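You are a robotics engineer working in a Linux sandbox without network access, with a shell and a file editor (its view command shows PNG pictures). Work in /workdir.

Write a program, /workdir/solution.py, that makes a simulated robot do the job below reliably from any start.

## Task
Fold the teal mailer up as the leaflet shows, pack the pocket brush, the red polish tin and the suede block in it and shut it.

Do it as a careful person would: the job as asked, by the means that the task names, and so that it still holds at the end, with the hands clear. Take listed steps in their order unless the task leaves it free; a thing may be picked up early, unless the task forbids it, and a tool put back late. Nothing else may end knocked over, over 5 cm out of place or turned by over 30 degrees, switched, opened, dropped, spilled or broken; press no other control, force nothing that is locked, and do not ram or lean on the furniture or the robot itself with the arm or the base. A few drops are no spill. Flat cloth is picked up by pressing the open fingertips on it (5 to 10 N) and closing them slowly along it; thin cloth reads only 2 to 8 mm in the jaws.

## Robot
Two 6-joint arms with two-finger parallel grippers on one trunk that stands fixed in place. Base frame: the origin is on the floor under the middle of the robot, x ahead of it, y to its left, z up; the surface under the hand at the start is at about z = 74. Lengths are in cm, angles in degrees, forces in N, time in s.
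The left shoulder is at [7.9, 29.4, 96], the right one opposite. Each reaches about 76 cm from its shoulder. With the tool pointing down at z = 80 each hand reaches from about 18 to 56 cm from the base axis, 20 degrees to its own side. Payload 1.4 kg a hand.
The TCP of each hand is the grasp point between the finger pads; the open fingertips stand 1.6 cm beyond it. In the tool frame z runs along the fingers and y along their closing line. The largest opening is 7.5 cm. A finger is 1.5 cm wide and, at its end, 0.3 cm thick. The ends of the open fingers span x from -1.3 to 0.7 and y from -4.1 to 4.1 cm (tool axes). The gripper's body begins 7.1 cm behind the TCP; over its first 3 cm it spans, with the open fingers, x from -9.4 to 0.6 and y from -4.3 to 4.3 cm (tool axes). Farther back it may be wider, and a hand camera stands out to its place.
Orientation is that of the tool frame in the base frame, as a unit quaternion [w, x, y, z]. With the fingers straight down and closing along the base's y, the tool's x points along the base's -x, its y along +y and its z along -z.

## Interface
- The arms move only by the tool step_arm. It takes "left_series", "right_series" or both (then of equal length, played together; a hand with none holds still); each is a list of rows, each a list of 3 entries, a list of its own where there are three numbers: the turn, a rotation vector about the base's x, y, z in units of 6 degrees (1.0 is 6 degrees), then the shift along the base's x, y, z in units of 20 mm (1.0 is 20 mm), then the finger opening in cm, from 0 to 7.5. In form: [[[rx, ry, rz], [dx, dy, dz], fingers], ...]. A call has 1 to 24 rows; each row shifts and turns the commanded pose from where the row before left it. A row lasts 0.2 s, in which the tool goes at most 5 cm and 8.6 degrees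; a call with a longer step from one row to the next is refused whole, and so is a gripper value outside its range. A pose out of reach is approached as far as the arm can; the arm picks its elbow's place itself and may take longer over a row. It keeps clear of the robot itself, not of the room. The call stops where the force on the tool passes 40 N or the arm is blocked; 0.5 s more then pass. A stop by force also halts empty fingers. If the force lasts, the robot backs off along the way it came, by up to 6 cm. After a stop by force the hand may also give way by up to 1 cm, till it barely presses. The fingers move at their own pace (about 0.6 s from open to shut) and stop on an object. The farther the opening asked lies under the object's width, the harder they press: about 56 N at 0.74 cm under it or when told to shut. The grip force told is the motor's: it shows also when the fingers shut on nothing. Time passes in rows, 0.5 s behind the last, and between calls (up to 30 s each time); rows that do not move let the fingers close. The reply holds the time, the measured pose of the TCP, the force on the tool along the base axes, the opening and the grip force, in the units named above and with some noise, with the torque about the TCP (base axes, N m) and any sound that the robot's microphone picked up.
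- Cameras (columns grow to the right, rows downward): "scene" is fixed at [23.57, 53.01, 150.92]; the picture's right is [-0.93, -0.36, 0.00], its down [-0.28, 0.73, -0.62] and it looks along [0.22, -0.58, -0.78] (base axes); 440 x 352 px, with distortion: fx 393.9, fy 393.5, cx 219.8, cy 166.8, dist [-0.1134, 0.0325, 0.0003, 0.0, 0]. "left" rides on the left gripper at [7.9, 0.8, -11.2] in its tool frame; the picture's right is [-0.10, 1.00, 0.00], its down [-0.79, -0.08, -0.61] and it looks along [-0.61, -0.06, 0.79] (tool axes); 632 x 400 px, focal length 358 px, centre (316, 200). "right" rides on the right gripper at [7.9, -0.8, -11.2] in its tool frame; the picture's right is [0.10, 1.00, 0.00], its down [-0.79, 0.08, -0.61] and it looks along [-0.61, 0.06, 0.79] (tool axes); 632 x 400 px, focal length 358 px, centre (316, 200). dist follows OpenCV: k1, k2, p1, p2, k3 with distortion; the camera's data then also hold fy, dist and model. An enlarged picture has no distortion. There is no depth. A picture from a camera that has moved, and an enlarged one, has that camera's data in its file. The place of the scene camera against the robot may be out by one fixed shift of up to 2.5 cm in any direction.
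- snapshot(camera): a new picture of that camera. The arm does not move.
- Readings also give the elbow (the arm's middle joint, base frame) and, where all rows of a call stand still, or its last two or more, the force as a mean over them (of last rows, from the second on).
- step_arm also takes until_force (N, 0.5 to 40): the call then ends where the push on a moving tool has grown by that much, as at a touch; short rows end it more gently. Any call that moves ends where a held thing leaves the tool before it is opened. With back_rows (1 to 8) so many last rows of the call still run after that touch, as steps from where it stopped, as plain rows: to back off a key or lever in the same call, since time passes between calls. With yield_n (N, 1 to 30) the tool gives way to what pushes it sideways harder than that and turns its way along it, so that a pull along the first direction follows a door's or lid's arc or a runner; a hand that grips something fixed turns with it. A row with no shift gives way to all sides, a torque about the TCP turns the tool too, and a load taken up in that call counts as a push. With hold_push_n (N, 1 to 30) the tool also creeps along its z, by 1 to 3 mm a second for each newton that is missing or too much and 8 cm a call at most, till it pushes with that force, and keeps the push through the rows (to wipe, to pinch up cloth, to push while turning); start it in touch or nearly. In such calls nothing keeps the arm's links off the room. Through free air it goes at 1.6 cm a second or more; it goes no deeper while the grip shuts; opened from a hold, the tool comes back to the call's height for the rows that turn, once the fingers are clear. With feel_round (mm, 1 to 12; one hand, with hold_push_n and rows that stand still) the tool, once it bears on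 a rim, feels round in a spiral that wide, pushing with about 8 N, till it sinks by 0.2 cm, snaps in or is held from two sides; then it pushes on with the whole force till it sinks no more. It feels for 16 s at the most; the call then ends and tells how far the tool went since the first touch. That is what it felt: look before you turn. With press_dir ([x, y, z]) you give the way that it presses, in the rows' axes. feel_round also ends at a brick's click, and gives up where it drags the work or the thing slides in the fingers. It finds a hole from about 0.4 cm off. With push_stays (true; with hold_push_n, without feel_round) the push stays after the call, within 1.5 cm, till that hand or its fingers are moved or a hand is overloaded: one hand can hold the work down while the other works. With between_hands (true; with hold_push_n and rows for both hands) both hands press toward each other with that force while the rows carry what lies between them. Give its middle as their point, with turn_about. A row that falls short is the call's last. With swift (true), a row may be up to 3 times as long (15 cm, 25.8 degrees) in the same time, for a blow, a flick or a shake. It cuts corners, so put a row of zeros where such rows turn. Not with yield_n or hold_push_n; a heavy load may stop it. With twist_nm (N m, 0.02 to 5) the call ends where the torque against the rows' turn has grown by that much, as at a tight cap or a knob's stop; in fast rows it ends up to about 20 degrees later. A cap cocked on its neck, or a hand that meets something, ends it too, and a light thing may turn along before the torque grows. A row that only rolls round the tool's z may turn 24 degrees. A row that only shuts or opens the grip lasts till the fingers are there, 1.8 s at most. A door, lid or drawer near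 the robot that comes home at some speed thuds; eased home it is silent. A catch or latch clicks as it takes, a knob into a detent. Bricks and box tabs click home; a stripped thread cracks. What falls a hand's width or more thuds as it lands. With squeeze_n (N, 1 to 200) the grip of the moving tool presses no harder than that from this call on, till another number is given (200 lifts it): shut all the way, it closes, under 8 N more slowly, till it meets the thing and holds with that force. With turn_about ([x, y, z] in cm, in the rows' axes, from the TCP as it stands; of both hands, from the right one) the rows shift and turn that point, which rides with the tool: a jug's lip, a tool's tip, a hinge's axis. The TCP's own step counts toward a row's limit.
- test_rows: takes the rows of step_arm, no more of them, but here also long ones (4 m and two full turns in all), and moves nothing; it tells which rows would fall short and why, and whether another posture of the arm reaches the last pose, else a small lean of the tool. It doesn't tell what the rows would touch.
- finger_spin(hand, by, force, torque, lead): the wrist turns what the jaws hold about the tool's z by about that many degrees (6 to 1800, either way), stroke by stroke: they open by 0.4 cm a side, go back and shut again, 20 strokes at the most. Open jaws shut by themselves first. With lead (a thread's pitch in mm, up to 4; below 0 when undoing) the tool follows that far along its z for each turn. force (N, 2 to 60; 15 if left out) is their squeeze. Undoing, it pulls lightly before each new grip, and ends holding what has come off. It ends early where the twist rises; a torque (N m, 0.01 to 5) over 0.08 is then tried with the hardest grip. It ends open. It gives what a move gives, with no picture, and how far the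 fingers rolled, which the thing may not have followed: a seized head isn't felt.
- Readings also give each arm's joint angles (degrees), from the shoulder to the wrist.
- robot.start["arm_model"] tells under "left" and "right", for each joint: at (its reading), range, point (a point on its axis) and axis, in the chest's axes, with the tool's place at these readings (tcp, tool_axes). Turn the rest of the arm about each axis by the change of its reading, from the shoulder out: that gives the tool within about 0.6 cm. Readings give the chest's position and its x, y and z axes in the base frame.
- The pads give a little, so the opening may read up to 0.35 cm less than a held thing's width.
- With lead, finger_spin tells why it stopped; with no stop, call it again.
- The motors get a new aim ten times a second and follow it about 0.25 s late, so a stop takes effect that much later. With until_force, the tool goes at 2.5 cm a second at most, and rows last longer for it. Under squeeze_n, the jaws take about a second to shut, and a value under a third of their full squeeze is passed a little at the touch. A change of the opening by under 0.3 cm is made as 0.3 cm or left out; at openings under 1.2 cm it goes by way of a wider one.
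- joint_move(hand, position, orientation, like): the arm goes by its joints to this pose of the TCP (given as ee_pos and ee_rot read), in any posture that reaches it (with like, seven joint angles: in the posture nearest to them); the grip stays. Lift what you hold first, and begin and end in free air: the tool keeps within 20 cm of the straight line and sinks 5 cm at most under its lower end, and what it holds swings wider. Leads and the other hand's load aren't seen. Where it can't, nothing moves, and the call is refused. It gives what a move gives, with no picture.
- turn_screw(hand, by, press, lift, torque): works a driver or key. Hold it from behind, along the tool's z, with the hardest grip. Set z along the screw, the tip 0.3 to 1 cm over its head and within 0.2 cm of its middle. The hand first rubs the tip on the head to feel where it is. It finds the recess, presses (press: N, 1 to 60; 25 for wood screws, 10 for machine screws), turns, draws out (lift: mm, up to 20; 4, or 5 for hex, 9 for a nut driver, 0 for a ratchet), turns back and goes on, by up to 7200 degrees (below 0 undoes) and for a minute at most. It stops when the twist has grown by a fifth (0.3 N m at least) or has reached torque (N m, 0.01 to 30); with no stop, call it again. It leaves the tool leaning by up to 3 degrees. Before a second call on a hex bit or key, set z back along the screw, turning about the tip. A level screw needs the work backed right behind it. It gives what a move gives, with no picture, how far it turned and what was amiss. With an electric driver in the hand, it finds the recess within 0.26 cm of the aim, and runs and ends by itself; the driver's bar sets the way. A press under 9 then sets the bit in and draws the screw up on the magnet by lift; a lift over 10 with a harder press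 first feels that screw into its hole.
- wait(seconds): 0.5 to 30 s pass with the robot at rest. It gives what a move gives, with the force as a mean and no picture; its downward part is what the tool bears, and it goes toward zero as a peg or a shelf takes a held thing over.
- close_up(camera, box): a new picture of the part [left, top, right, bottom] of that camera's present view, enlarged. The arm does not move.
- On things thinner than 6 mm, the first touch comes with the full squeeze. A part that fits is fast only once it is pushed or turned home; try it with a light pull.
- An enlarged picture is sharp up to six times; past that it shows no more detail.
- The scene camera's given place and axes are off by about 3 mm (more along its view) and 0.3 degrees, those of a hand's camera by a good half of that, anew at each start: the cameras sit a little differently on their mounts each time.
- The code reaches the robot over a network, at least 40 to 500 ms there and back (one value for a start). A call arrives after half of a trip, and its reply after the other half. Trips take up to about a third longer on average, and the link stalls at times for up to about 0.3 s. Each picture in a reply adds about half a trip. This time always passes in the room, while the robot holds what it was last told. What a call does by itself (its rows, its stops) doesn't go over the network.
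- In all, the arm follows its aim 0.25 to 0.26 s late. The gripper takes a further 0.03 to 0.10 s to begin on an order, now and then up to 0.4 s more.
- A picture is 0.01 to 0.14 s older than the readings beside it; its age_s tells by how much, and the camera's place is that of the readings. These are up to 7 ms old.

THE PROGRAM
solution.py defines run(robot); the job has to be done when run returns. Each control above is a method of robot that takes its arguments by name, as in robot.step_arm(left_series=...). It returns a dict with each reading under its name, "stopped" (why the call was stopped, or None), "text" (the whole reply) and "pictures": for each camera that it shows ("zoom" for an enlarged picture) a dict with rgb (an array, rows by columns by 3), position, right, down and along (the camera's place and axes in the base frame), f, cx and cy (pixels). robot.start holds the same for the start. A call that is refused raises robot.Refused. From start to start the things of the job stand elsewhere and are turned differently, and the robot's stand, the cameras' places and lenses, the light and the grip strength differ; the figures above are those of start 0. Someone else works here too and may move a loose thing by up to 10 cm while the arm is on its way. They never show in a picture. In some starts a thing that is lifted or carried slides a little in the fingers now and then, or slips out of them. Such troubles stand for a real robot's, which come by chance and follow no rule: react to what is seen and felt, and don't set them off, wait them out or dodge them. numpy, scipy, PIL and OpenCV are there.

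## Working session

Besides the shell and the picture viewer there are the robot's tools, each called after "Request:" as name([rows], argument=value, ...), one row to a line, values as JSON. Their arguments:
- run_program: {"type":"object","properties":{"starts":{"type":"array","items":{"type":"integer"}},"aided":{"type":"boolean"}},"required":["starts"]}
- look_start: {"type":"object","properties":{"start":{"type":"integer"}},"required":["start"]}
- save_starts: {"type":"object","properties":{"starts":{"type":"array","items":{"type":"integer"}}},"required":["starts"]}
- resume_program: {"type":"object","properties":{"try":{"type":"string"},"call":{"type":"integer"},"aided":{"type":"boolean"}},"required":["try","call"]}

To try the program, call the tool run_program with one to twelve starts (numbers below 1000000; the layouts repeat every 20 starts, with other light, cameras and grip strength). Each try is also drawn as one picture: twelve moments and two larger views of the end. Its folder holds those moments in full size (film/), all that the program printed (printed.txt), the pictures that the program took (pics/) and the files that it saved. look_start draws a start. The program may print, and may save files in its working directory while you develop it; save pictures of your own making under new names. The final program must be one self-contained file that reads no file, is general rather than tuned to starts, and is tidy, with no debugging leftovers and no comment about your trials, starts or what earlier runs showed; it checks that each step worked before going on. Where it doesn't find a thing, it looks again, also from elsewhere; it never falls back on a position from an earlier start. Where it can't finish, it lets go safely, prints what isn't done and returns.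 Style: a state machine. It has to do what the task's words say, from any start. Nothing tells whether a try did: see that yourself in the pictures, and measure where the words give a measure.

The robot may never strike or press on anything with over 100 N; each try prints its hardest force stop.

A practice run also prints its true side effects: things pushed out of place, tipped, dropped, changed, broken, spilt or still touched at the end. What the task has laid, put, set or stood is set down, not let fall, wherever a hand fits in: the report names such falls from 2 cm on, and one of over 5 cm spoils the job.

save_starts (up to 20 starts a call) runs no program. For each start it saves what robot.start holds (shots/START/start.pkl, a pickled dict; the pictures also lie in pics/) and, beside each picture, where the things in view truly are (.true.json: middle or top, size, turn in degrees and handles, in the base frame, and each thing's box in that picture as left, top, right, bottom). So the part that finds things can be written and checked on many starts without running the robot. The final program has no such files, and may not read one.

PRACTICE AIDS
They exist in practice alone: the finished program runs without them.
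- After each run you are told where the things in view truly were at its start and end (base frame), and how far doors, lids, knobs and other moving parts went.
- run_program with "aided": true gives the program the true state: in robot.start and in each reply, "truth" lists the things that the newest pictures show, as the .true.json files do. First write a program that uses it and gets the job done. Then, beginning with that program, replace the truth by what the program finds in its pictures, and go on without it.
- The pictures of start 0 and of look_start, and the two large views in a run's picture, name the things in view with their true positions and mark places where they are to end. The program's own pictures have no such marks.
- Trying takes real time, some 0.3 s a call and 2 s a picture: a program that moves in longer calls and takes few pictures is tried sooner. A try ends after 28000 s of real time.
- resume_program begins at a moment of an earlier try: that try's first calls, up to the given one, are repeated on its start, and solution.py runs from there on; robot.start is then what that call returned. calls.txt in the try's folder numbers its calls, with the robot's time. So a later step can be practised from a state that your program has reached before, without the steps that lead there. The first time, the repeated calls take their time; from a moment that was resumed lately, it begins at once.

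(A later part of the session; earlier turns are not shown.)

```bash
cd /workdir; ls -la . dev dev/src
```

```text
.:
total 84
drwxr-xr-x  8 agent agent  4096 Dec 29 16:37 .
drwxr-xr-x 22 root  root   4096 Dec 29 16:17 ..
drwxr-xr-x  3 agent agent  4096 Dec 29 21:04 dev
drwxr-xr-x  2 agent agent  4096 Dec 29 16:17 pics
drwxr-xr-x 59 agent agent  4096 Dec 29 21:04 runs
drwxr-xr-x 22 agent agent  4096 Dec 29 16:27 shots
-rw-r--r--  1 agent agent 42600 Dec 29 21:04 solution.py
drwxr-xr-x  3 agent agent  4096 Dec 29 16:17 start0
drwxr-xr-x  2 agent agent  4096 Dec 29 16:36 view

dev:
total 376
drwxr-xr-x 3 agent agent   4096 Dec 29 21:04 .
drwxr-xr-x 8 agent agent   4096 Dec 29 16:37 ..
-rwxr-xr-x 1 agent agent    417 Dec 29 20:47 b.sh
-rw-r--r-- 1 agent agent   1537 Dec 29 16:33 base0.py
-rw-r--r-- 1 agent agent   4754 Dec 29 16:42 base1.py
-rw-r--r-- 1 agent agent   1844 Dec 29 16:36 blank.py
-rw-r--r-- 1 agent agent   3513 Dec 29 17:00 cal1.py
-rw-r--r-- 1 agent agent   2369 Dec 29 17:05 cal2.py
-rw-r--r-- 1 agent agent   2382 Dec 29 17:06 cal3.py
-rw-r--r-- 1 agent agent   2389 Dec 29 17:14 cal4.py
-rw-r--r-- 1 agent agent 143605 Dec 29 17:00 calfit.pkl
-rwxr-xr-x 1 agent agent    227 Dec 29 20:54 d.sh
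-rw-r--r-- 1 agent agent    256 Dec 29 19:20 dry.py
-rw-r--r-- 1 agent agent   1014 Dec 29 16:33 e1.py
-rw-r--r-- 1 agent agent   1485 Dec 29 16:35 e2.py
-rw-r--r-- 1 agent agent   1388 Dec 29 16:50 e3.py
-rw-r--r-- 1 agent agent   1497 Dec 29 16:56 e4.py
-rw-r--r-- 1 agent agent    627 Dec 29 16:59 fric.py
-rw-r--r-- 1 agent agent    490 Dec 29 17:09 fric2.py
-rw-r--r-- 1 agent agent    996 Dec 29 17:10 fric3.py
-rw-r--r-- 1 agent agent    315 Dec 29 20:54 k.py
-rw-r--r-- 1 agent agent   2309 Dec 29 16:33 kin.py
-rw-r--r-- 1 agent agent    769 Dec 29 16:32 kin0.py
-rw-r--r-- 1 agent agent   3415 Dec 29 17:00 model.py
-rw-r--r-- 1 agent agent    607 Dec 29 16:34 mont.py
-rw-r--r-- 1 agent agent   1020 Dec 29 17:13 mount.py
-rw-r--r-- 1 agent agent    294 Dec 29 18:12 off.py
-rw-r--r-- 1 agent agent    975 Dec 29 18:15 overlay.py
-rw-r--r-- 1 agent agent    583 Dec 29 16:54 reach.py
-rw-r--r-- 1 agent agent   1054 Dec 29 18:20 search.py
-rw-r--r-- 1 agent agent   1379 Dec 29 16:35 shape.py
-rw-r--r-- 1 agent agent   9198 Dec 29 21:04 sk2.py
-rw-r--r-- 1 agent agent   2230 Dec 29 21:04 sk3.py
-rw-r--r-- 1 agent agent   3918 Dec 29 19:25 skills.py
drwxr-xr-x 2 agent agent   4096 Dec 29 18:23 src
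-rw-r--r-- 1 agent agent    672 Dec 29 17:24 stiff.py
-rw-r--r-- 1 agent agent    595 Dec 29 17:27 stiff2.py
-rw-r--r-- 1 agent agent   1075 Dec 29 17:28 stiff3.py
-rw-r--r-- 1 agent agent   1428 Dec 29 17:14 tips.py
-rw-r--r-- 1 agent agent    737 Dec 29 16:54 top.py
-rwxr-xr-x 1 agent agent    240 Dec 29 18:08 v.sh
-rw-r--r-- 1 agent agent   1144 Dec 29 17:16 x1.py
-rw-r--r-- 1 agent agent    245 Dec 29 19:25 x10.py
-rw-r--r-- 1 agent agent    155 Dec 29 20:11 x11.py
-rw-r--r-- 1 agent agent    501 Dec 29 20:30 x12.py
-rw-r--r-- 1 agent agent    373 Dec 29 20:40 x13.py
-rw-r--r-- 1 agent agent    386 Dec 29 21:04 x14.py
-rw-r--r-- 1 agent agent   1291 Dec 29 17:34 x2.py
-rw-r--r-- 1 agent agent   1245 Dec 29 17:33 x2b.py
-rw-r--r-- 1 agent agent    873 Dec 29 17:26 x3.py
-rw-r--r-- 1 agent agent   1217 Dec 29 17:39 x4.py
-rw-r--r-- 1 agent agent   1763 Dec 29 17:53 x5.py
-rw-r--r-- 1 agent agent   1138 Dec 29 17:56 x6.py
-rw-r--r-- 1 agent agent    720 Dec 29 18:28 x7.py
-rw-r--r-- 1 agent agent   1722 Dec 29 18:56 x8.py
-rw-r--r-- 1 agent agent    377 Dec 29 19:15 x9.py

dev/src:
total 44
drwxr-xr-x 2 agent agent  4096 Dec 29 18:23 .
drwxr-xr-x 3 agent agent  4096 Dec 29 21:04 ..
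-rw-r--r-- 1 agent agent 10535 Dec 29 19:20 a_base.py
-rw-r--r-- 1 agent agent  4150 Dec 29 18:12 b_mailer.py
-rw-r--r-- 1 agent agent  2356 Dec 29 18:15 c_room.py
-rw-r--r-- 1 agent agent  8880 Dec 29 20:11 x_harness.py
```

```bash
cd /workdir; cat dev/src/a_base.py
```

```text
"""Folds the teal mailer, packs brush, tin and block in it and shuts it.

Lengths are in cm and angles in degrees. A pose is (place, rotation matrix); a hand's place is the
point between its fingertips. The mailer's frame stands in the middle of its floor, with x toward
the lid and z up.
"""
import cv2
import numpy as np
from scipy.ndimage import map_coordinates
from scipy.optimize import least_squares
from scipy.spatial.distance import cdist
from scipy.spatial.transform import Rotation

TABLE = 74.0
LEFT, RIGHT = 1, -1
SIDE_NAME = {LEFT: 'left', RIGHT: 'right'}
X, Y, Z = np.eye(3)


class Setback(Exception):
    """A step did not work."""


# ---------------------------------------------------------------- geometry

def sin(angle):
    return np.sin(np.radians(angle))


def cos(angle):
    return np.cos(np.radians(angle))


def bearing(vector):
    return np.degrees(np.arctan2(vector[1], vector[0]))


def wrapped(angle):
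    return (angle + 180) % 360 - 180


def unit(vector):
    return np.asarray(vector, float) / np.linalg.norm(vector)


def turn(vector):
    """Rotation matrix of a rotation vector."""
    return cv2.Rodrigues(np.radians(np.asarray(vector, float)))[0]


def turn_between(start, end):
    """Rotation vector that takes one orientation to another."""
    return Rotation.from_matrix(end @ start.T).as_rotvec(degrees=True)


def pointing(fingers, camera):
    """Orientation of a hand whose fingers point one way and whose camera stands out the other."""
    z = unit(fingers)
    x = unit(camera - z * (z @ camera))
    return np.column_stack([x, np.cross(z, x), z])


# ---------------------------------------------------------------- arms

FINGERTIP = np.array([0, 0, 1.6])
WRIST_TO_TCP = np.array([4.4, 0, 16.64])
FLANGE = np.array([[0, 0, 1], [0, 1, 0], [-1, 0, 0]], float)
JOINT_LOW = np.array([-148, -88, 2, -88, 2, -118.0])
JOINT_HIGH = np.array([173, 118, 175, 88, 178, 118.0])
JOINT_PLAY = np.array([0.27, 0.85, 0.47, 0.35, 0.42, 0.41])
JOINT_STIFFNESS = np.radians([80, 80, 80, 12, 11, 10]) * 100  # N cm a degree
OPEN = 7.5
NO_PUSH = np.zeros(3)


def shoulder(side):
    return np.array([6.0, 30.0 * side, 96.0])


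def arm_chain(side, q):
    """Elbow, forearm's end, wrist, TCP and tool orientation at these joint angles."""
    R = turn(-side * q[0] * Z)
    place = shoulder(side) + R @ [2, 0, 0]
    R = R @ turn(q[1] * Y)
    elbow = place + R @ [0, 0, 26.4]
    R = R @ turn((q[2] - 90) * Y)
    forearm = elbow + R @ [24.5, 0, 6]
    R = R @ turn(q[3] * Y)
    wrist = forearm + R @ [7.4, 0, 0]
    R = R @ turn(side * (q[4] - 90) * Z) @ turn(-side * q[5] * X) @ FLANGE
    return elbow, forearm, wrist, wrist + R @ WRIST_TO_TCP, R


def arm_joints(side, tcp, R):
    """Joint angles that give this pose of the TCP, or None where it is out of reach."""
    wrist = tcp - R @ WRIST_TO_TCP - shoulder(side)
    swing = bearing(wrist)
    M = turn(-swing * Z) @ R @ FLANGE.T
    yaw = np.degrees(np.arcsin(np.clip(M[1, 0], -1, 1)))
    pitch = (bearing([M[0, 0], -M[2, 0]]) + 90) % 360 - 90
    roll = bearing(((turn(pitch * Y) @ turn(yaw * Z)).T @ M)[1:, 1])
    out, up = np.hypot(*wrist[:2]) - 2 - 7.4 * cos(pitch), wrist[2] + 7.4 * sin(pitch)
    upper, lower = 26.4, np.hypot(24.5, 6)
    stretch = (out ** 2 + up ** 2 - upper ** 2 - lower ** 2) / (2 * upper * lower)
    if abs(stretch) > 1:
        return None
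    bend = np.degrees(np.arccos(stretch))
    lift = bearing([up, out]) - bearing([upper + lower * cos(bend), lower * sin(bend)])
    elbow = bend + bearing([24.5, 6])
    return np.array([-side * swing, lift, elbow, pitch - lift - elbow + 90, 90 + side * yaw, -side * roll])


class Hand:
    """One arm: what it reads, what it was told, and by how much its readings are off."""

    def __init__(self, side, reply):
        self.side, self.name = side, SIDE_NAME[side]
        self.errors = np.zeros(15)  # joint zeros, shoulder's shift and turn, camera's turn
        self.camera_shift = np.zeros(3)
        self.finger = 0.0  # where on the closing line pushes act
        self.read(reply)
        self.rest()
        self.opening = min(self.gap, OPEN)

    def read(self, reply):
        rotation = Rotation.from_quat(np.roll(reply[f'{self.name}_ee_rot'], -1)).as_matrix()
        self.reading = np.array(reply[f'{self.name}_ee_pos'], float), rotation
        self.q = arm_joints(self.side, *self.reading)
        if self.q is None:
            self.q = np.delete(reply[f'{self.name}_joint angles'], 2)
        self.gap = float(reply[f'{self.name}_finger_gap'])
        self.force = np.array(reply[f'{self.name}_contact_force'], float)

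    def rest(self):
        """Takes the arm's present place as its aim."""
        self.aim, self.told, self.play, self.push = self.q.copy(), self.reading, np.zeros(6), NO_PUSH

    def pose_at(self, q, errors=None):
        errors = self.errors if errors is None else errors
        *_, tcp, R = arm_chain(self.side, q + errors[:6])
        lean, root = turn(errors[9:12]), shoulder(self.side)
        return root + errors[6:9] + lean @ (tcp + R @ FINGERTIP - root), lean @ R

    def joints_for(self, place, R, margin=1.0):
        """Readings at which the fingertips truly have this pose, or None."""
        back, root = turn(-self.errors[9:12]), shoulder(self.side)
        q = arm_joints(self.side, root + back @ (place - R @ FINGERTIP - root - self.errors[6:9]), back @ R)
        if q is None:
            return None
        q -= self.errors[:6]
        return q if np.all(q > JOINT_LOW + margin) and np.all(q < JOINT_HIGH - margin) else None

    @property
    def pose(self):
        return self.pose_at(self.q)

    @property
    def goal(self):
        return self.pose_at(self.aim)

    def levers(self, q, finger=0.0):
        """How far a fingertip moves for a radian of each joint; finger is its place on the closing line."""
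        def tip(angles):
            place, R = self.pose_at(angles)
            return place + finger * R[:, 1]
        return np.array([tip(q + 0.01 * step) - tip(q) for step in np.eye(6)]) / np.radians(0.01)

    @property
    def felt(self):
        """The force that the fingertip exerts, from how far the joints lag behind what they were told."""
        told = arm_joints(self.side, *self.told)
        lag = (self.aim if told is None else told) - self.q
        levers = self.levers(self.q, self.finger) / (JOINT_STIFFNESS * JOINT_PLAY)[:, None]
        return np.linalg.lstsq(levers, lag / JOINT_PLAY, rcond=None)[0]

    def order(self, q, push):
        """The pose to ask for so that the arm gets to q, led by as much as its joints stick and give."""
        give = self.levers(q, self.finger) @ push / JOINT_STIFFNESS if push.any() else 0
        return arm_chain(self.side, q + self.play + give)[3:]

    def row(self, q, opening, push):
        """The row of step_arm for these joint angles; what is too long for one row is left for the next."""
        self.play = np.clip(self.play + 8 * (q - self.aim), -JOINT_PLAY, JOINT_PLAY)
        tcp, R = self.order(q, push)
        shift, twist = tcp - self.told[0], turn_between(self.told[1], R)
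        share = 1 / max(1, np.linalg.norm(shift) / 4.9, np.linalg.norm(twist) / 8.4)
        self.told = self.told[0] + shift * share, turn(twist * share) @ self.told[1]
        self.aim, self.opening, self.push = q, opening, push
        return [list(twist * share / 6), list(shift * share / 2), float(opening)]

    def line(self, stops, pace, swivel=6.0):
        """(joints, opening, push) for each row of a straight way through the stops."""
        (place, R), opening, push, way = self.goal, self.opening, self.push, []
        for stop in stops:
            end, end_R, opening, end_push = (old if new is None else new
                                             for old, new in zip((place, R, opening, push), stop))
            twist = turn_between(R, end_R)
            count = max(np.linalg.norm(end - place) / pace, np.linalg.norm(twist) / swivel)
            count = max(1, int(np.ceil(max(count, np.linalg.norm(end_push - push) / 3) - 0.05)))
            for share in np.arange(1, count + 1) / count:
                q = self.joints_for(place + (end - place) * share, turn(twist * share) @ R)
                if q is None:
                    raise Setback(f'the {self.name} hand does not reach {np.round(end)}')
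                way.append((q, opening, push + (end_push - push) * share))
            place, R, push = end, end_R, end_push
        return way

    def swing(self, stops):
        """Like line, but by the joints: for long ways through free air."""
        q, opening, way = self.aim, self.opening, []
        for place, R, end_opening, _ in stops:
            end = self.joints_for(place, R)
            if end is None:
                raise Setback(f'the {self.name} hand does not reach {np.round(place)}')
            opening = opening if end_opening is None else end_opening
            poses = [self.pose_at(q + (end - q) * share) for share in np.linspace(0, 1, 9)]
            count = 8 * max(max(np.linalg.norm(b[0] - a[0]) / 3.2, np.linalg.norm(turn_between(a[1], b[1])) / 6.4)
                            for a, b in zip(poses, poses[1:]))
            count = max(1, int(np.ceil(count)))
            way += [(q + (end - q) * share, opening, NO_PUSH) for share in np.arange(1, count + 1) / count]
            q = end
        return way

    def stay(self, rows, opening=None):
        return [(self.aim, self.opening if opening is None else opening, self.push)] * rows


class Body:
    """Both arms."""

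    def __init__(self, robot):
        self.robot = robot
        self.hands = {side: Hand(side, robot.start) for side in (LEFT, RIGHT)}

    def play(self, ways, **options):
        """Plays the ways of one or both hands. Returns why the robot stopped short, or None."""
        length = max(map(len, ways.values()))
        for first in range(0, length, 24):
            series = {f'{hand.name}_series': [hand.row(*way[min(i, len(way) - 1)])
                                              for i in range(first, min(first + 24, length))]
                      for hand, way in ways.items()}
            reply = self.robot.step_arm(**series, **options)
            for hand in self.hands.values():
                hand.read(reply)
            stopped = reply['stopped'] or next((reply[key] for key in reply if 'out of reach' in key), None)
            if stopped:
                for hand in ways:
                    hand.rest()
                return stopped
        return None
```

```bash
cd /workdir; cat dev/src/b_mailer.py dev/src/c_room.py dev/src/x_harness.py
```

```text
# ---------------------------------------------------------------- the mailer's shape

CARD = 0.16


def mirrored(points):
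    return points + [(x, -y) for x, y in points[::-1]]


def part(side, name):
    return f'{SIDE_NAME[side]} {name}'


def build_panels():
    """name -> (parent, point on the crease, direction from the crease outward, outline) on the flat blank."""
    notch = [(-10.01 + 1.05 * cos(angle), 1.05 * sin(angle)) for angle in (15, 45, 70, 90)]
    corner = [(22.0 + 2.1 * sin(angle), 4.72 + 2.1 * cos(angle)) for angle in (0, 22, 45, 68, 90)]
    ear = [(5.1, 7.84), (5.1, 11.85), (5.5, 12.22), (8.3, 12.22), (9.75, 9.75), (9.85, 7.84)]
    wing = [(10.25, 7.25), (10.3, 7.8), (10.55, 8.5), (11.37, 9.6), (12.68, 10.69), (14.15, 11.62),
            (17.45, 11.62), (18.95, 7.25)]
    panels = {
        'floor': (None, None, None, mirrored([(-4.85, 8.08), (4.85, 8.08)])),
        'front': ('floor', -4.85 * X, -X, mirrored(notch + [(-10.01, 7.84), (-4.85, 7.84)])),
        'back': ('floor', 4.85 * X, X, mirrored([(4.85, 7.84), (10.04, 7.84)])),
        'lid': ('back', 10.04 * X, X, mirrored([(10.04, 7.25), (19.43, 7.25)])),
        'tuck': ('lid', 19.43 * X, X, mirrored([(19.43, 6.82)] + corner)),
    }
    for side in (LEFT, RIGHT):
        for name, parent, y, outline in (
                ('outer', 'floor', 8.08, [(-4.9, 8.08), (-4.9, 13.28), (4.9, 13.28), (4.9, 8.08)]),
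                ('top', part(side, 'outer'), 13.28, [(-4.62, 13.28), (-4.6, 13.77), (4.6, 13.77), (4.62, 13.28)]),
                ('inner', part(side, 'top'), 13.77, [(-4.6, 13.77), (-4.32, 18.76), (4.32, 18.76), (4.6, 13.77)]),
                ('front ear', 'front', 7.84, [(-x, y) for x, y in ear]),
                ('back ear', 'back', 7.84, ear),
                ('wing', 'lid', 7.25, wing)):
            panels[part(side, name)] = parent, side * y * Y, side * Y, [(x, side * y) for x, y in outline]
    return panels


PANELS = build_panels()
CREASES = list(PANELS)[1:]


def panel_frames(folds):
    """name -> (R, shift) that carry a point of the flat blank to its folded place in the mailer's frame."""
    frames = {'floor': (np.eye(3), CARD / 2 * Z)}
    for name in CREASES:
        parent, crease, outward, _ = PANELS[name]
        R, shift = frames[parent]
        own = turn(np.array([outward[1], -outward[0], 0]) * folds.get(name, 0.0))
        frames[name] = R @ own, shift + R @ (crease - own @ crease)
    return frames


def outline_samples(spacing):
    """Panel index, place and outward direction of points along every panel's outline."""
    samples = []
    for index, (*_, outline) in enumerate(PANELS.values()):
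        corners = np.array([(x, y, 0) for x, y in outline])
        following = np.roll(corners, -1, axis=0)
        normal = unit(np.cross(corners, following).sum(axis=0))
        for start, end in zip(corners, following):
            count = round(np.linalg.norm(end - start) / spacing)
            samples += [(index, start + (end - start) * (i + 0.5) / count, unit(np.cross(end - start, normal)))
                        for i in range(count)]
    return [np.array(column) for column in zip(*samples)]


def face_samples(spacing):
    """Panel index and place of points all over the panels."""
    samples = [(index, (x, y, 0)) for index, (*_, outline) in enumerate(PANELS.values())
               for x in np.arange(-10, 25, spacing) for y in np.arange(-20, 20, spacing)
               if cv2.pointPolygonTest(np.float32(outline), (x, y), False) > 0]
    return [np.concatenate(pair) for pair in zip(zip(*samples), outline_samples(spacing))]


CARD_PANEL, CARD_PLACE = face_samples(1.25)


def folded(panel, place, folds):
    """Where points of the flat blank lie in the mailer's frame when it is folded so."""
    R, shift = (np.array(column) for column in zip(*panel_frames(folds).values()))
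    return np.einsum('nij,nj->ni', R[panel], place) + shift[panel]


def raised_card(states):
    """Points of the card that stand off the table in any of these states of folding."""
    points = np.vstack([folded(CARD_PANEL, CARD_PLACE, folds) for folds in states])
    return points[points[:, 2] > 0.6]


# ---------------------------------------------------------------- room between things

STAND_FRONT, STAND_TOP = 17.0, 88.0
# Balls (x, y, z, radius) in the tool frame that fill the gripper with its camera, and one finger.
GRIPPER_BALLS = np.array([(x, y, -8.5, 2.2) for x in (-7.5, -4.4, -1.3) for y in (-2.5, 0, 2.5)] + [
    (-4.4, 0, -12, 3.1), (-4.4, 0, -15.5, 3.3), (9.0, 0, -12.2, 2.4), (5, 0, -12.6, 1.6), (1, 0, -13, 1.6)])
FINGER_BALLS = np.array([(0, 0.2, 1.0, 0.5), (-0.3, 0.3, -0.2, 0.7), (-1.8, 0.3, -0.6, 0.6), (-0.5, 0.5, -1.8, 0.9),
                         (-3.0, 0.5, -2.0, 0.8), (-0.6, 0.7, -3.5, 1.1), (-4.3, 0.7, -3.5, 1.0),
                         (-0.8, 1.0, -5.3, 1.4), (-4.0, 1.0, -5.3, 1.4), (-7.3, 1.0, -5.9, 1.2)])


def hand_balls(place, R, opening):
    fingers = FINGER_BALLS + [0, opening / 2, 0, 0]
    balls = np.vstack([GRIPPER_BALLS, fingers, fingers * [1, -1, 1, 1]])
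    return np.column_stack([place + (balls[:, :3] - FINGERTIP) @ R.T, balls[:, 3]])


def arm_balls(hand, q, opening):
    q_true = q + hand.errors[:6]
    elbow, forearm, wrist, *_ = arm_chain(hand.side, q_true)
    R = turn(-hand.side * q_true[0] * Z) @ turn((q_true[1] + q_true[2] - 90) * Y)
    motor = R @ turn(q_true[3] * Y) @ Z
    links = [(*(wrist + out * motor), 3.7) for out in (0, 3.5, 6.5)]
    links += [(*((wrist + forearm) / 2 + 2 * motor), 4.0), (*elbow, 5.0)]
    links += [(*(forearm - back * R @ X), 4.0) for back in (0, 5, 10, 15, 20)]
    return np.vstack([hand_balls(*hand.pose_at(q), opening), links])


def room_between(balls, others):
    """Least distance between two sets of balls; the others may be bare points."""
    if not len(others):
        return np.inf
    distances = cdist(balls[:, :3], others[:, :3]) - balls[:, 3:]
    return (distances - others[:, 3] if others.shape[1] > 3 else distances).min()


def room_to_stand(balls):
    beyond = np.maximum(balls[:, [0, 2]] - [STAND_FRONT, STAND_TOP], 0)
    return (np.linalg.norm(beyond, axis=1) - balls[:, 3]).min()


def room_to_table(balls):
    """Of the gripper's body and camera."""
    body = balls[:len(GRIPPER_BALLS)]
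    return (body[:, 2] - body[:, 3]).min() - TABLE


def joint_room(q):
    """How far, in degrees, the arm is from a joint's end or from being stretched out."""
    return min((q - JOINT_LOW).min(), (JOINT_HIGH - q).min(), q[2] - 24)

import time, pickle, itertools
np.set_printoptions(precision=1,suppress=True,linewidth=170)
LOG=open('log.txt','w')
def log(*a): print(*a,file=LOG); LOG.flush()
def short(n): return ''.join(w[0] for w in n[12:].split()).upper()
CAL={0:{1:[0.44,0.11,0.39,-0.84,2.27,2.14,-0.24,-0.14,0.09,0.24,-0.41,-0.11,0.24,-0.05,-0.11,0.1,0.04,-0.01],-1:[0.01,0.16,1.02,1.3,-0.03,-0.48,0.96,-0.12,-0.09,-0.22,-0.69,0.,-0.5,-0.04,0.31,-0.07,-0.18,-0.11]},
9:{1:[1.14,0.38,-0.19,-3.57,3.73,-2.97,-1.53,-0.22,0.27,0.23,-0.63,-0.29,0.02,-0.06,0.25,0.09,-0.05,0.04],-1:[-0.03,0.14,0.2,3.68,0.87,3.11,1.42,-0.06,-0.3,0.07,-0.4,-0.01,-0.23,-0.11,0.32,-0.04,-0.22,-0.05]},
14:{1:[-0.02,-0.35,0.53,-1.19,0.27,1.32,-0.39,0.01,0.01,0.16,-0.1,0.01,0.13,0.01,-0.03,0.16,-0.11,-0.01],-1:[0.11,-0.3,0.56,2.39,0.18,0.77,1.15,-0.05,-0.15,-0.26,-0.04,0.03,-0.16,-0.1,0.21,0.09,-0.13,0.03]}}
class Spy:
    def __init__(s,robot):
        s.robot=robot; s.start=robot.start; s.Refused=robot.Refused; s.T={}; s.n=0; s.upd(robot.start)
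    def upd(s,r):
        for t in r.get('truth',[]): s.T[t['name']]=t
        s.now={t['name'] for t in r.get('truth',[])}; s.r=r
        odd=[k for k in r if not k.startswith(('left_','right_','chest','time','truth','text','pictures','stopped','left joints','right joints','arm_model'))]
        odd=[k for k in odd if 'so far' not in k]
        if odd and 'pictures' in r and not r['pictures']: log('NOTE',s.n,{k:r[k] for k in odd})
        if r.get('stopped'): log('STOP',s.n,r['stopped'])
    def __getattr__(s,k):
        def f(**kw):
            r=getattr(s.robot,k)(**kw); s.n+=1; s.upd(r); return r
        return f
def proj(c,P):
    d=np.atleast_2d(P)-c['position']; z=d@c['along']; x=d@c['right']/z; y=d@c['down']/z
    if c.get('dist') is not None:
        r=x*x+y*y; k=1+c['dist'][0]*r+c['dist'][1]*r*r; x,y=x*k,y*k
    return np.c_[c['cx']+c['f']*x,c['cy']+c.get('fy',c['f'])*y]
V=lambda *a: np.array(a,float)
TOLD={}; DRY=[False]; LAB=[None]
class Lab:
    def __init__(s,robot,start=9):
        LAB[0]=s; s.folds={}; s.touch=(); s.worst={}; s.spy=Spy(robot); s.body=Body(s.spy); s.L,s.R=s.body.hands[1],s.body.hands[-1]; s.H=s.body.hands
        for k,h in s.H.items(): e=np.array(CAL[start][k]); h.errors=np.r_[e[:12],e[15:]]; h.camera_shift=e[12:15]
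        for k,h in s.H.items():
            if RESUMED: t=RESUMED[k]; h.told=(np.array(t[0]),np.array(t[1])); h.play=np.array(t[2]); h.aim=np.array(t[3]); h.opening=t[4]; h.push=np.array(t[5]); h.finger=t[6]
        if DRY[0]: s.o=V(41,-4.5,74); s.M=turn(-22*Z); return
        s.sc=s.spy.snapshot(camera='scene')['pictures']['scene']; s.find()
    def find(s):
        if DRY[0]: return
        m=s.spy.T['teal mailer']; s.o=np.r_[m['centre'][:2],74.]; s.M=turn((m['yaw']+90)*Z)
    def W(s,p,R=None,g=None,F=None): return (None if p is None else s.o+s.M@np.array(p,float),None if R is None else s.M@R,g,None if F is None else s.M@np.array(F,float))
    def go(s,h,*stops,pace=2.,**kw): return s.body.play({h:h.line([s.W(*t) for t in stops],pace)},**kw)
    def truth(s,n): return s.spy.T['teal mailer '+n]['now']
    def fly(s,h,stop): return travel(s,h,*s.W(*stop)[:3])
    def at(s,h): p,R=h.pose; return s.M.T@(p-s.o),s.M.T@R
    def tip(s,h): p,R=s.at(h); return p+h.finger*R[:,1]
    def state(s):
        T=s.spy.T; m=T.get('teal mailer'); o=''
        if m: o='M %s y%.0f t%s '%(s.M.T@(m['centre']-s.o),wrapped(m['yaw']+90-bearing(s.M[:,0])),m['tilt'])
        return o+' '.join('%s=%.0f'%(short(n),t['now']) for n,t in sorted(T.items()) if 'now' in t and n in s.spy.now and abs(t['now'])>1.5)
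    def show(s,tag,*hs):
        if DRY[0]: log('%-14s'%tag,' '.join('%s %.1f'%e for e in s.worst.items())); s.worst={}; return
        o='%d %s'%(s.spy.n+RES0,tag)
        for h in hs: o+=' |%s e%s F%s g%.1f'%(h.name[0],(h.pose[0]-h.goal[0])@s.M,np.round(h.felt@s.M),h.gap)
        log(o.replace('  ',' ').replace('. ',' '),'|',s.state().replace('  ',' '))
    def zoom(s,p=(0,0,2),w=16):
        if DRY[0]: return
        P=s.o+s.M@p; u=proj(s.sc,P)[0]; w=max(37,w*s.sc['f']/np.linalg.norm(P-s.sc['position']))
        u=np.clip(u,[w,w*.8],[440-w,352-w*.8])
        s.spy.close_up(camera='scene',box=[int(u[0]-w),int(u[1]-w*.8),int(u[0]+w),int(u[1]+w*.8)])
    def snap(s,c): return None if DRY[0] else s.spy.snapshot(camera=c)['pictures'][c]
    def card(s,folds=None,skip=()):
        P=folded(CARD_PANEL,CARD_PLACE,s.folds if folds is None else folds); keep=(P[:,2]>.6)&~np.isin(CARD_PANEL,[list(PANELS).index(n) for n in skip])
        return s.o+P[keep]@s.M.T
_play=Body.play
def play(self,ways,**kw):
    if not DRY[0]:
        r=_play(self,ways,**kw)
        TOLD[LAB[0].spy.n+RES0]={k:[np.asarray(v).tolist() for v in (*h.told,h.play,h.aim,h.opening,h.push,h.finger)] for k,h in self.hands.items()}; pickle.dump(TOLD,open('told.pkl','wb'))
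        if r and 'meet' in r: raise Setback(r)
        return r
    A=LAB[0]; n=max(map(len,ways.values())); card=A.card(skip=A.touch)
    for i in range(n):
        S={h:arm_balls(h,*(ways[h][min(i,len(ways[h])-1)][:2] if h in ways else (h.aim,h.opening))) for h in self.hands.values()}
        c={'hands':room_between(*S.values())}
        for h in ways:
            q,g,F=ways[h][min(i,len(ways[h])-1)]; h.row(q,g,F); h.q=q; h.gap=g
            c.update(stand=room_to_stand(S[h]),table=room_to_table(S[h]),card=room_between(S[h],card),joint=joint_room(q),lead=-np.linalg.norm(h.order(q,F)[0]-h.order(q,0*Z)[0]))
        for k,v in c.items(): A.worst[k]=min(v,A.worst.get(k,99))
Body.play=play
def lean(a,b,cam): return pointing(-V(np.tan(np.radians(a)),np.tan(np.radians(b)),1),V(*cam))
def park(A,*hs):
    for h in hs: travel(A,h,V(32,34*h.side,94),pointing(-Z,-X),None)
def travel(A,h,place,R,g):
    o=A.H[-h.side]; other=arm_balls(o,o.aim,o.opening); card=A.card(); p0,R0=h.goal; best=None
    shifts=[None]+[u*Z+w*h.side*Y for u,w in ((6,0),(0,9),(7,9),(14,0),(14,12))]
    for a,b in sorted(itertools.product(range(len(shifts)),repeat=2),key=sum):
        try: way=h.swing([(p+shifts[i],T,g,None) for p,T,i in ((p0,R0,a),(place,R,b)) if i]+[(place,R,g,None)])
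        except Setback:
            if a==b==0: raise
            continue
        c=[]
        for q,op,_ in way:
            B=arm_balls(h,q,op); c.append(min(room_between(B,other)-1,room_between(B,card),room_to_stand(B),(B[:,2]-B[:,3]).min()-TABLE))
        cost=(np.maximum(0,2.5-np.array(c))**2).sum()+.02*len(way)
        if best is None or cost<best[0]: best=cost,way
        if min(c)>=min(2.5,c[-1]): break
    return A.body.play({h:best[1]})
def search(A,h,spots,keys,states,press=16,against=V(0,0,0),g=0,top=4):
    w=A.H[-h.side]; qs=[w.joints_for(*A.W(p,T)[:2]) for p,T,g_ in keys]
    assert all(q is not None for q in qs),qs
    work=np.vstack([arm_balls(w,q,k[2]) for q,k in zip(qs,keys)]); card=A.o+raised_card(states)@A.M.T; out=[]
    for sp in spots:
      for a,b in itertools.product(range(-45,46,15),repeat=2):
        for ro in range(0,360,30):
            T=lean(a,b,(cos(ro),sin(ro),0)); q=h.joints_for(*A.W(sp,T)[:2])
            if g and abs(T[2,1])>.03: continue
            if q is None or joint_room(q)<12 or h.joints_for(*A.W(sp-9*T[:,2],T)[:2]) is None: continue
            lead=np.linalg.norm(arm_chain(h.side,q+h.levers(q)@(against-press*Z)/JOINT_STIFFNESS)[3]-arm_chain(h.side,q)[3])
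            if lead>11: continue
            B=arm_balls(h,q,g)
            c=(room_between(B,work)-1.5,room_to_stand(B),room_to_table(B),room_between(B,card)+1)
            out.append((min(min(c),4)+.01*sum(np.minimum(c,6))-.01*np.hypot(a,b),sp,a,b,ro,np.array(c),round(lead,1)))
    for b in sorted(out,key=lambda e:-e[0])[:top]: log('   ',h.name,b[1:])
def low(T,g=0): return abs(T[2,0])*.6+abs(T[2,1])*(g/2+.25)
def hold(A,h,sp,T,press=16,against=V(0,0,0),g=0):
    sp=V(*sp)+(CARD+low(T,g))*Z; h.finger=0
    A.fly(h,(sp-10*T[:,2],T,g)); A.go(h,(sp+.5*Z,)); A.go(h,(sp,None,None,-press*Z),(None,None,None,against-press*Z),pace=.5); A.show('hold',h)
def unhold(A,h,back=10):
    p,R=h.goal; A.body.play({h:h.line([(None,None,None,0*Z),(p+1*Z,None,None,None),(p+Z-back*R[:,2],None,None,None)],2)})
def drag(A,h,goal,head,press=10):
    T=pointing(V(0,0,-1),V(0,h.side,0)); sp=V(0,10.7*h.side,0); h.finger=0
    A.fly(h,(sp+10*Z,T,7.5)); A.go(h,(sp+.4*Z,)); A.go(h,(sp,None,None,[0,0,-press]),pace=.3)
    p,R=h.goal; tw=wrapped(head-bearing(A.M[:,0])); tw+=np.clip(tw,-3.5,3.5); d=np.r_[goal,74]+turn(head*Z)@sp-(A.o+A.M@sp)
    F=-press*Z+.4*press*unit(d)
    A.body.play({h:h.line([(None,None,None,F),(p+d,turn(tw*Z)@R,None,F),(None,None,None,-press*Z)],.8,4)})
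    if DRY[0]: A.o=np.r_[goal,74.]; A.M=turn(head*Z)
    unhold(A,h); A.find(); A.show('dragged to %s %.0f'%(A.o[:2],bearing(A.M[:,0])))
def safely(f):
    def run(robot):
        try: f(robot)
        except Exception:
            import traceback; log(traceback.format_exc()[-700:])
    return run
```

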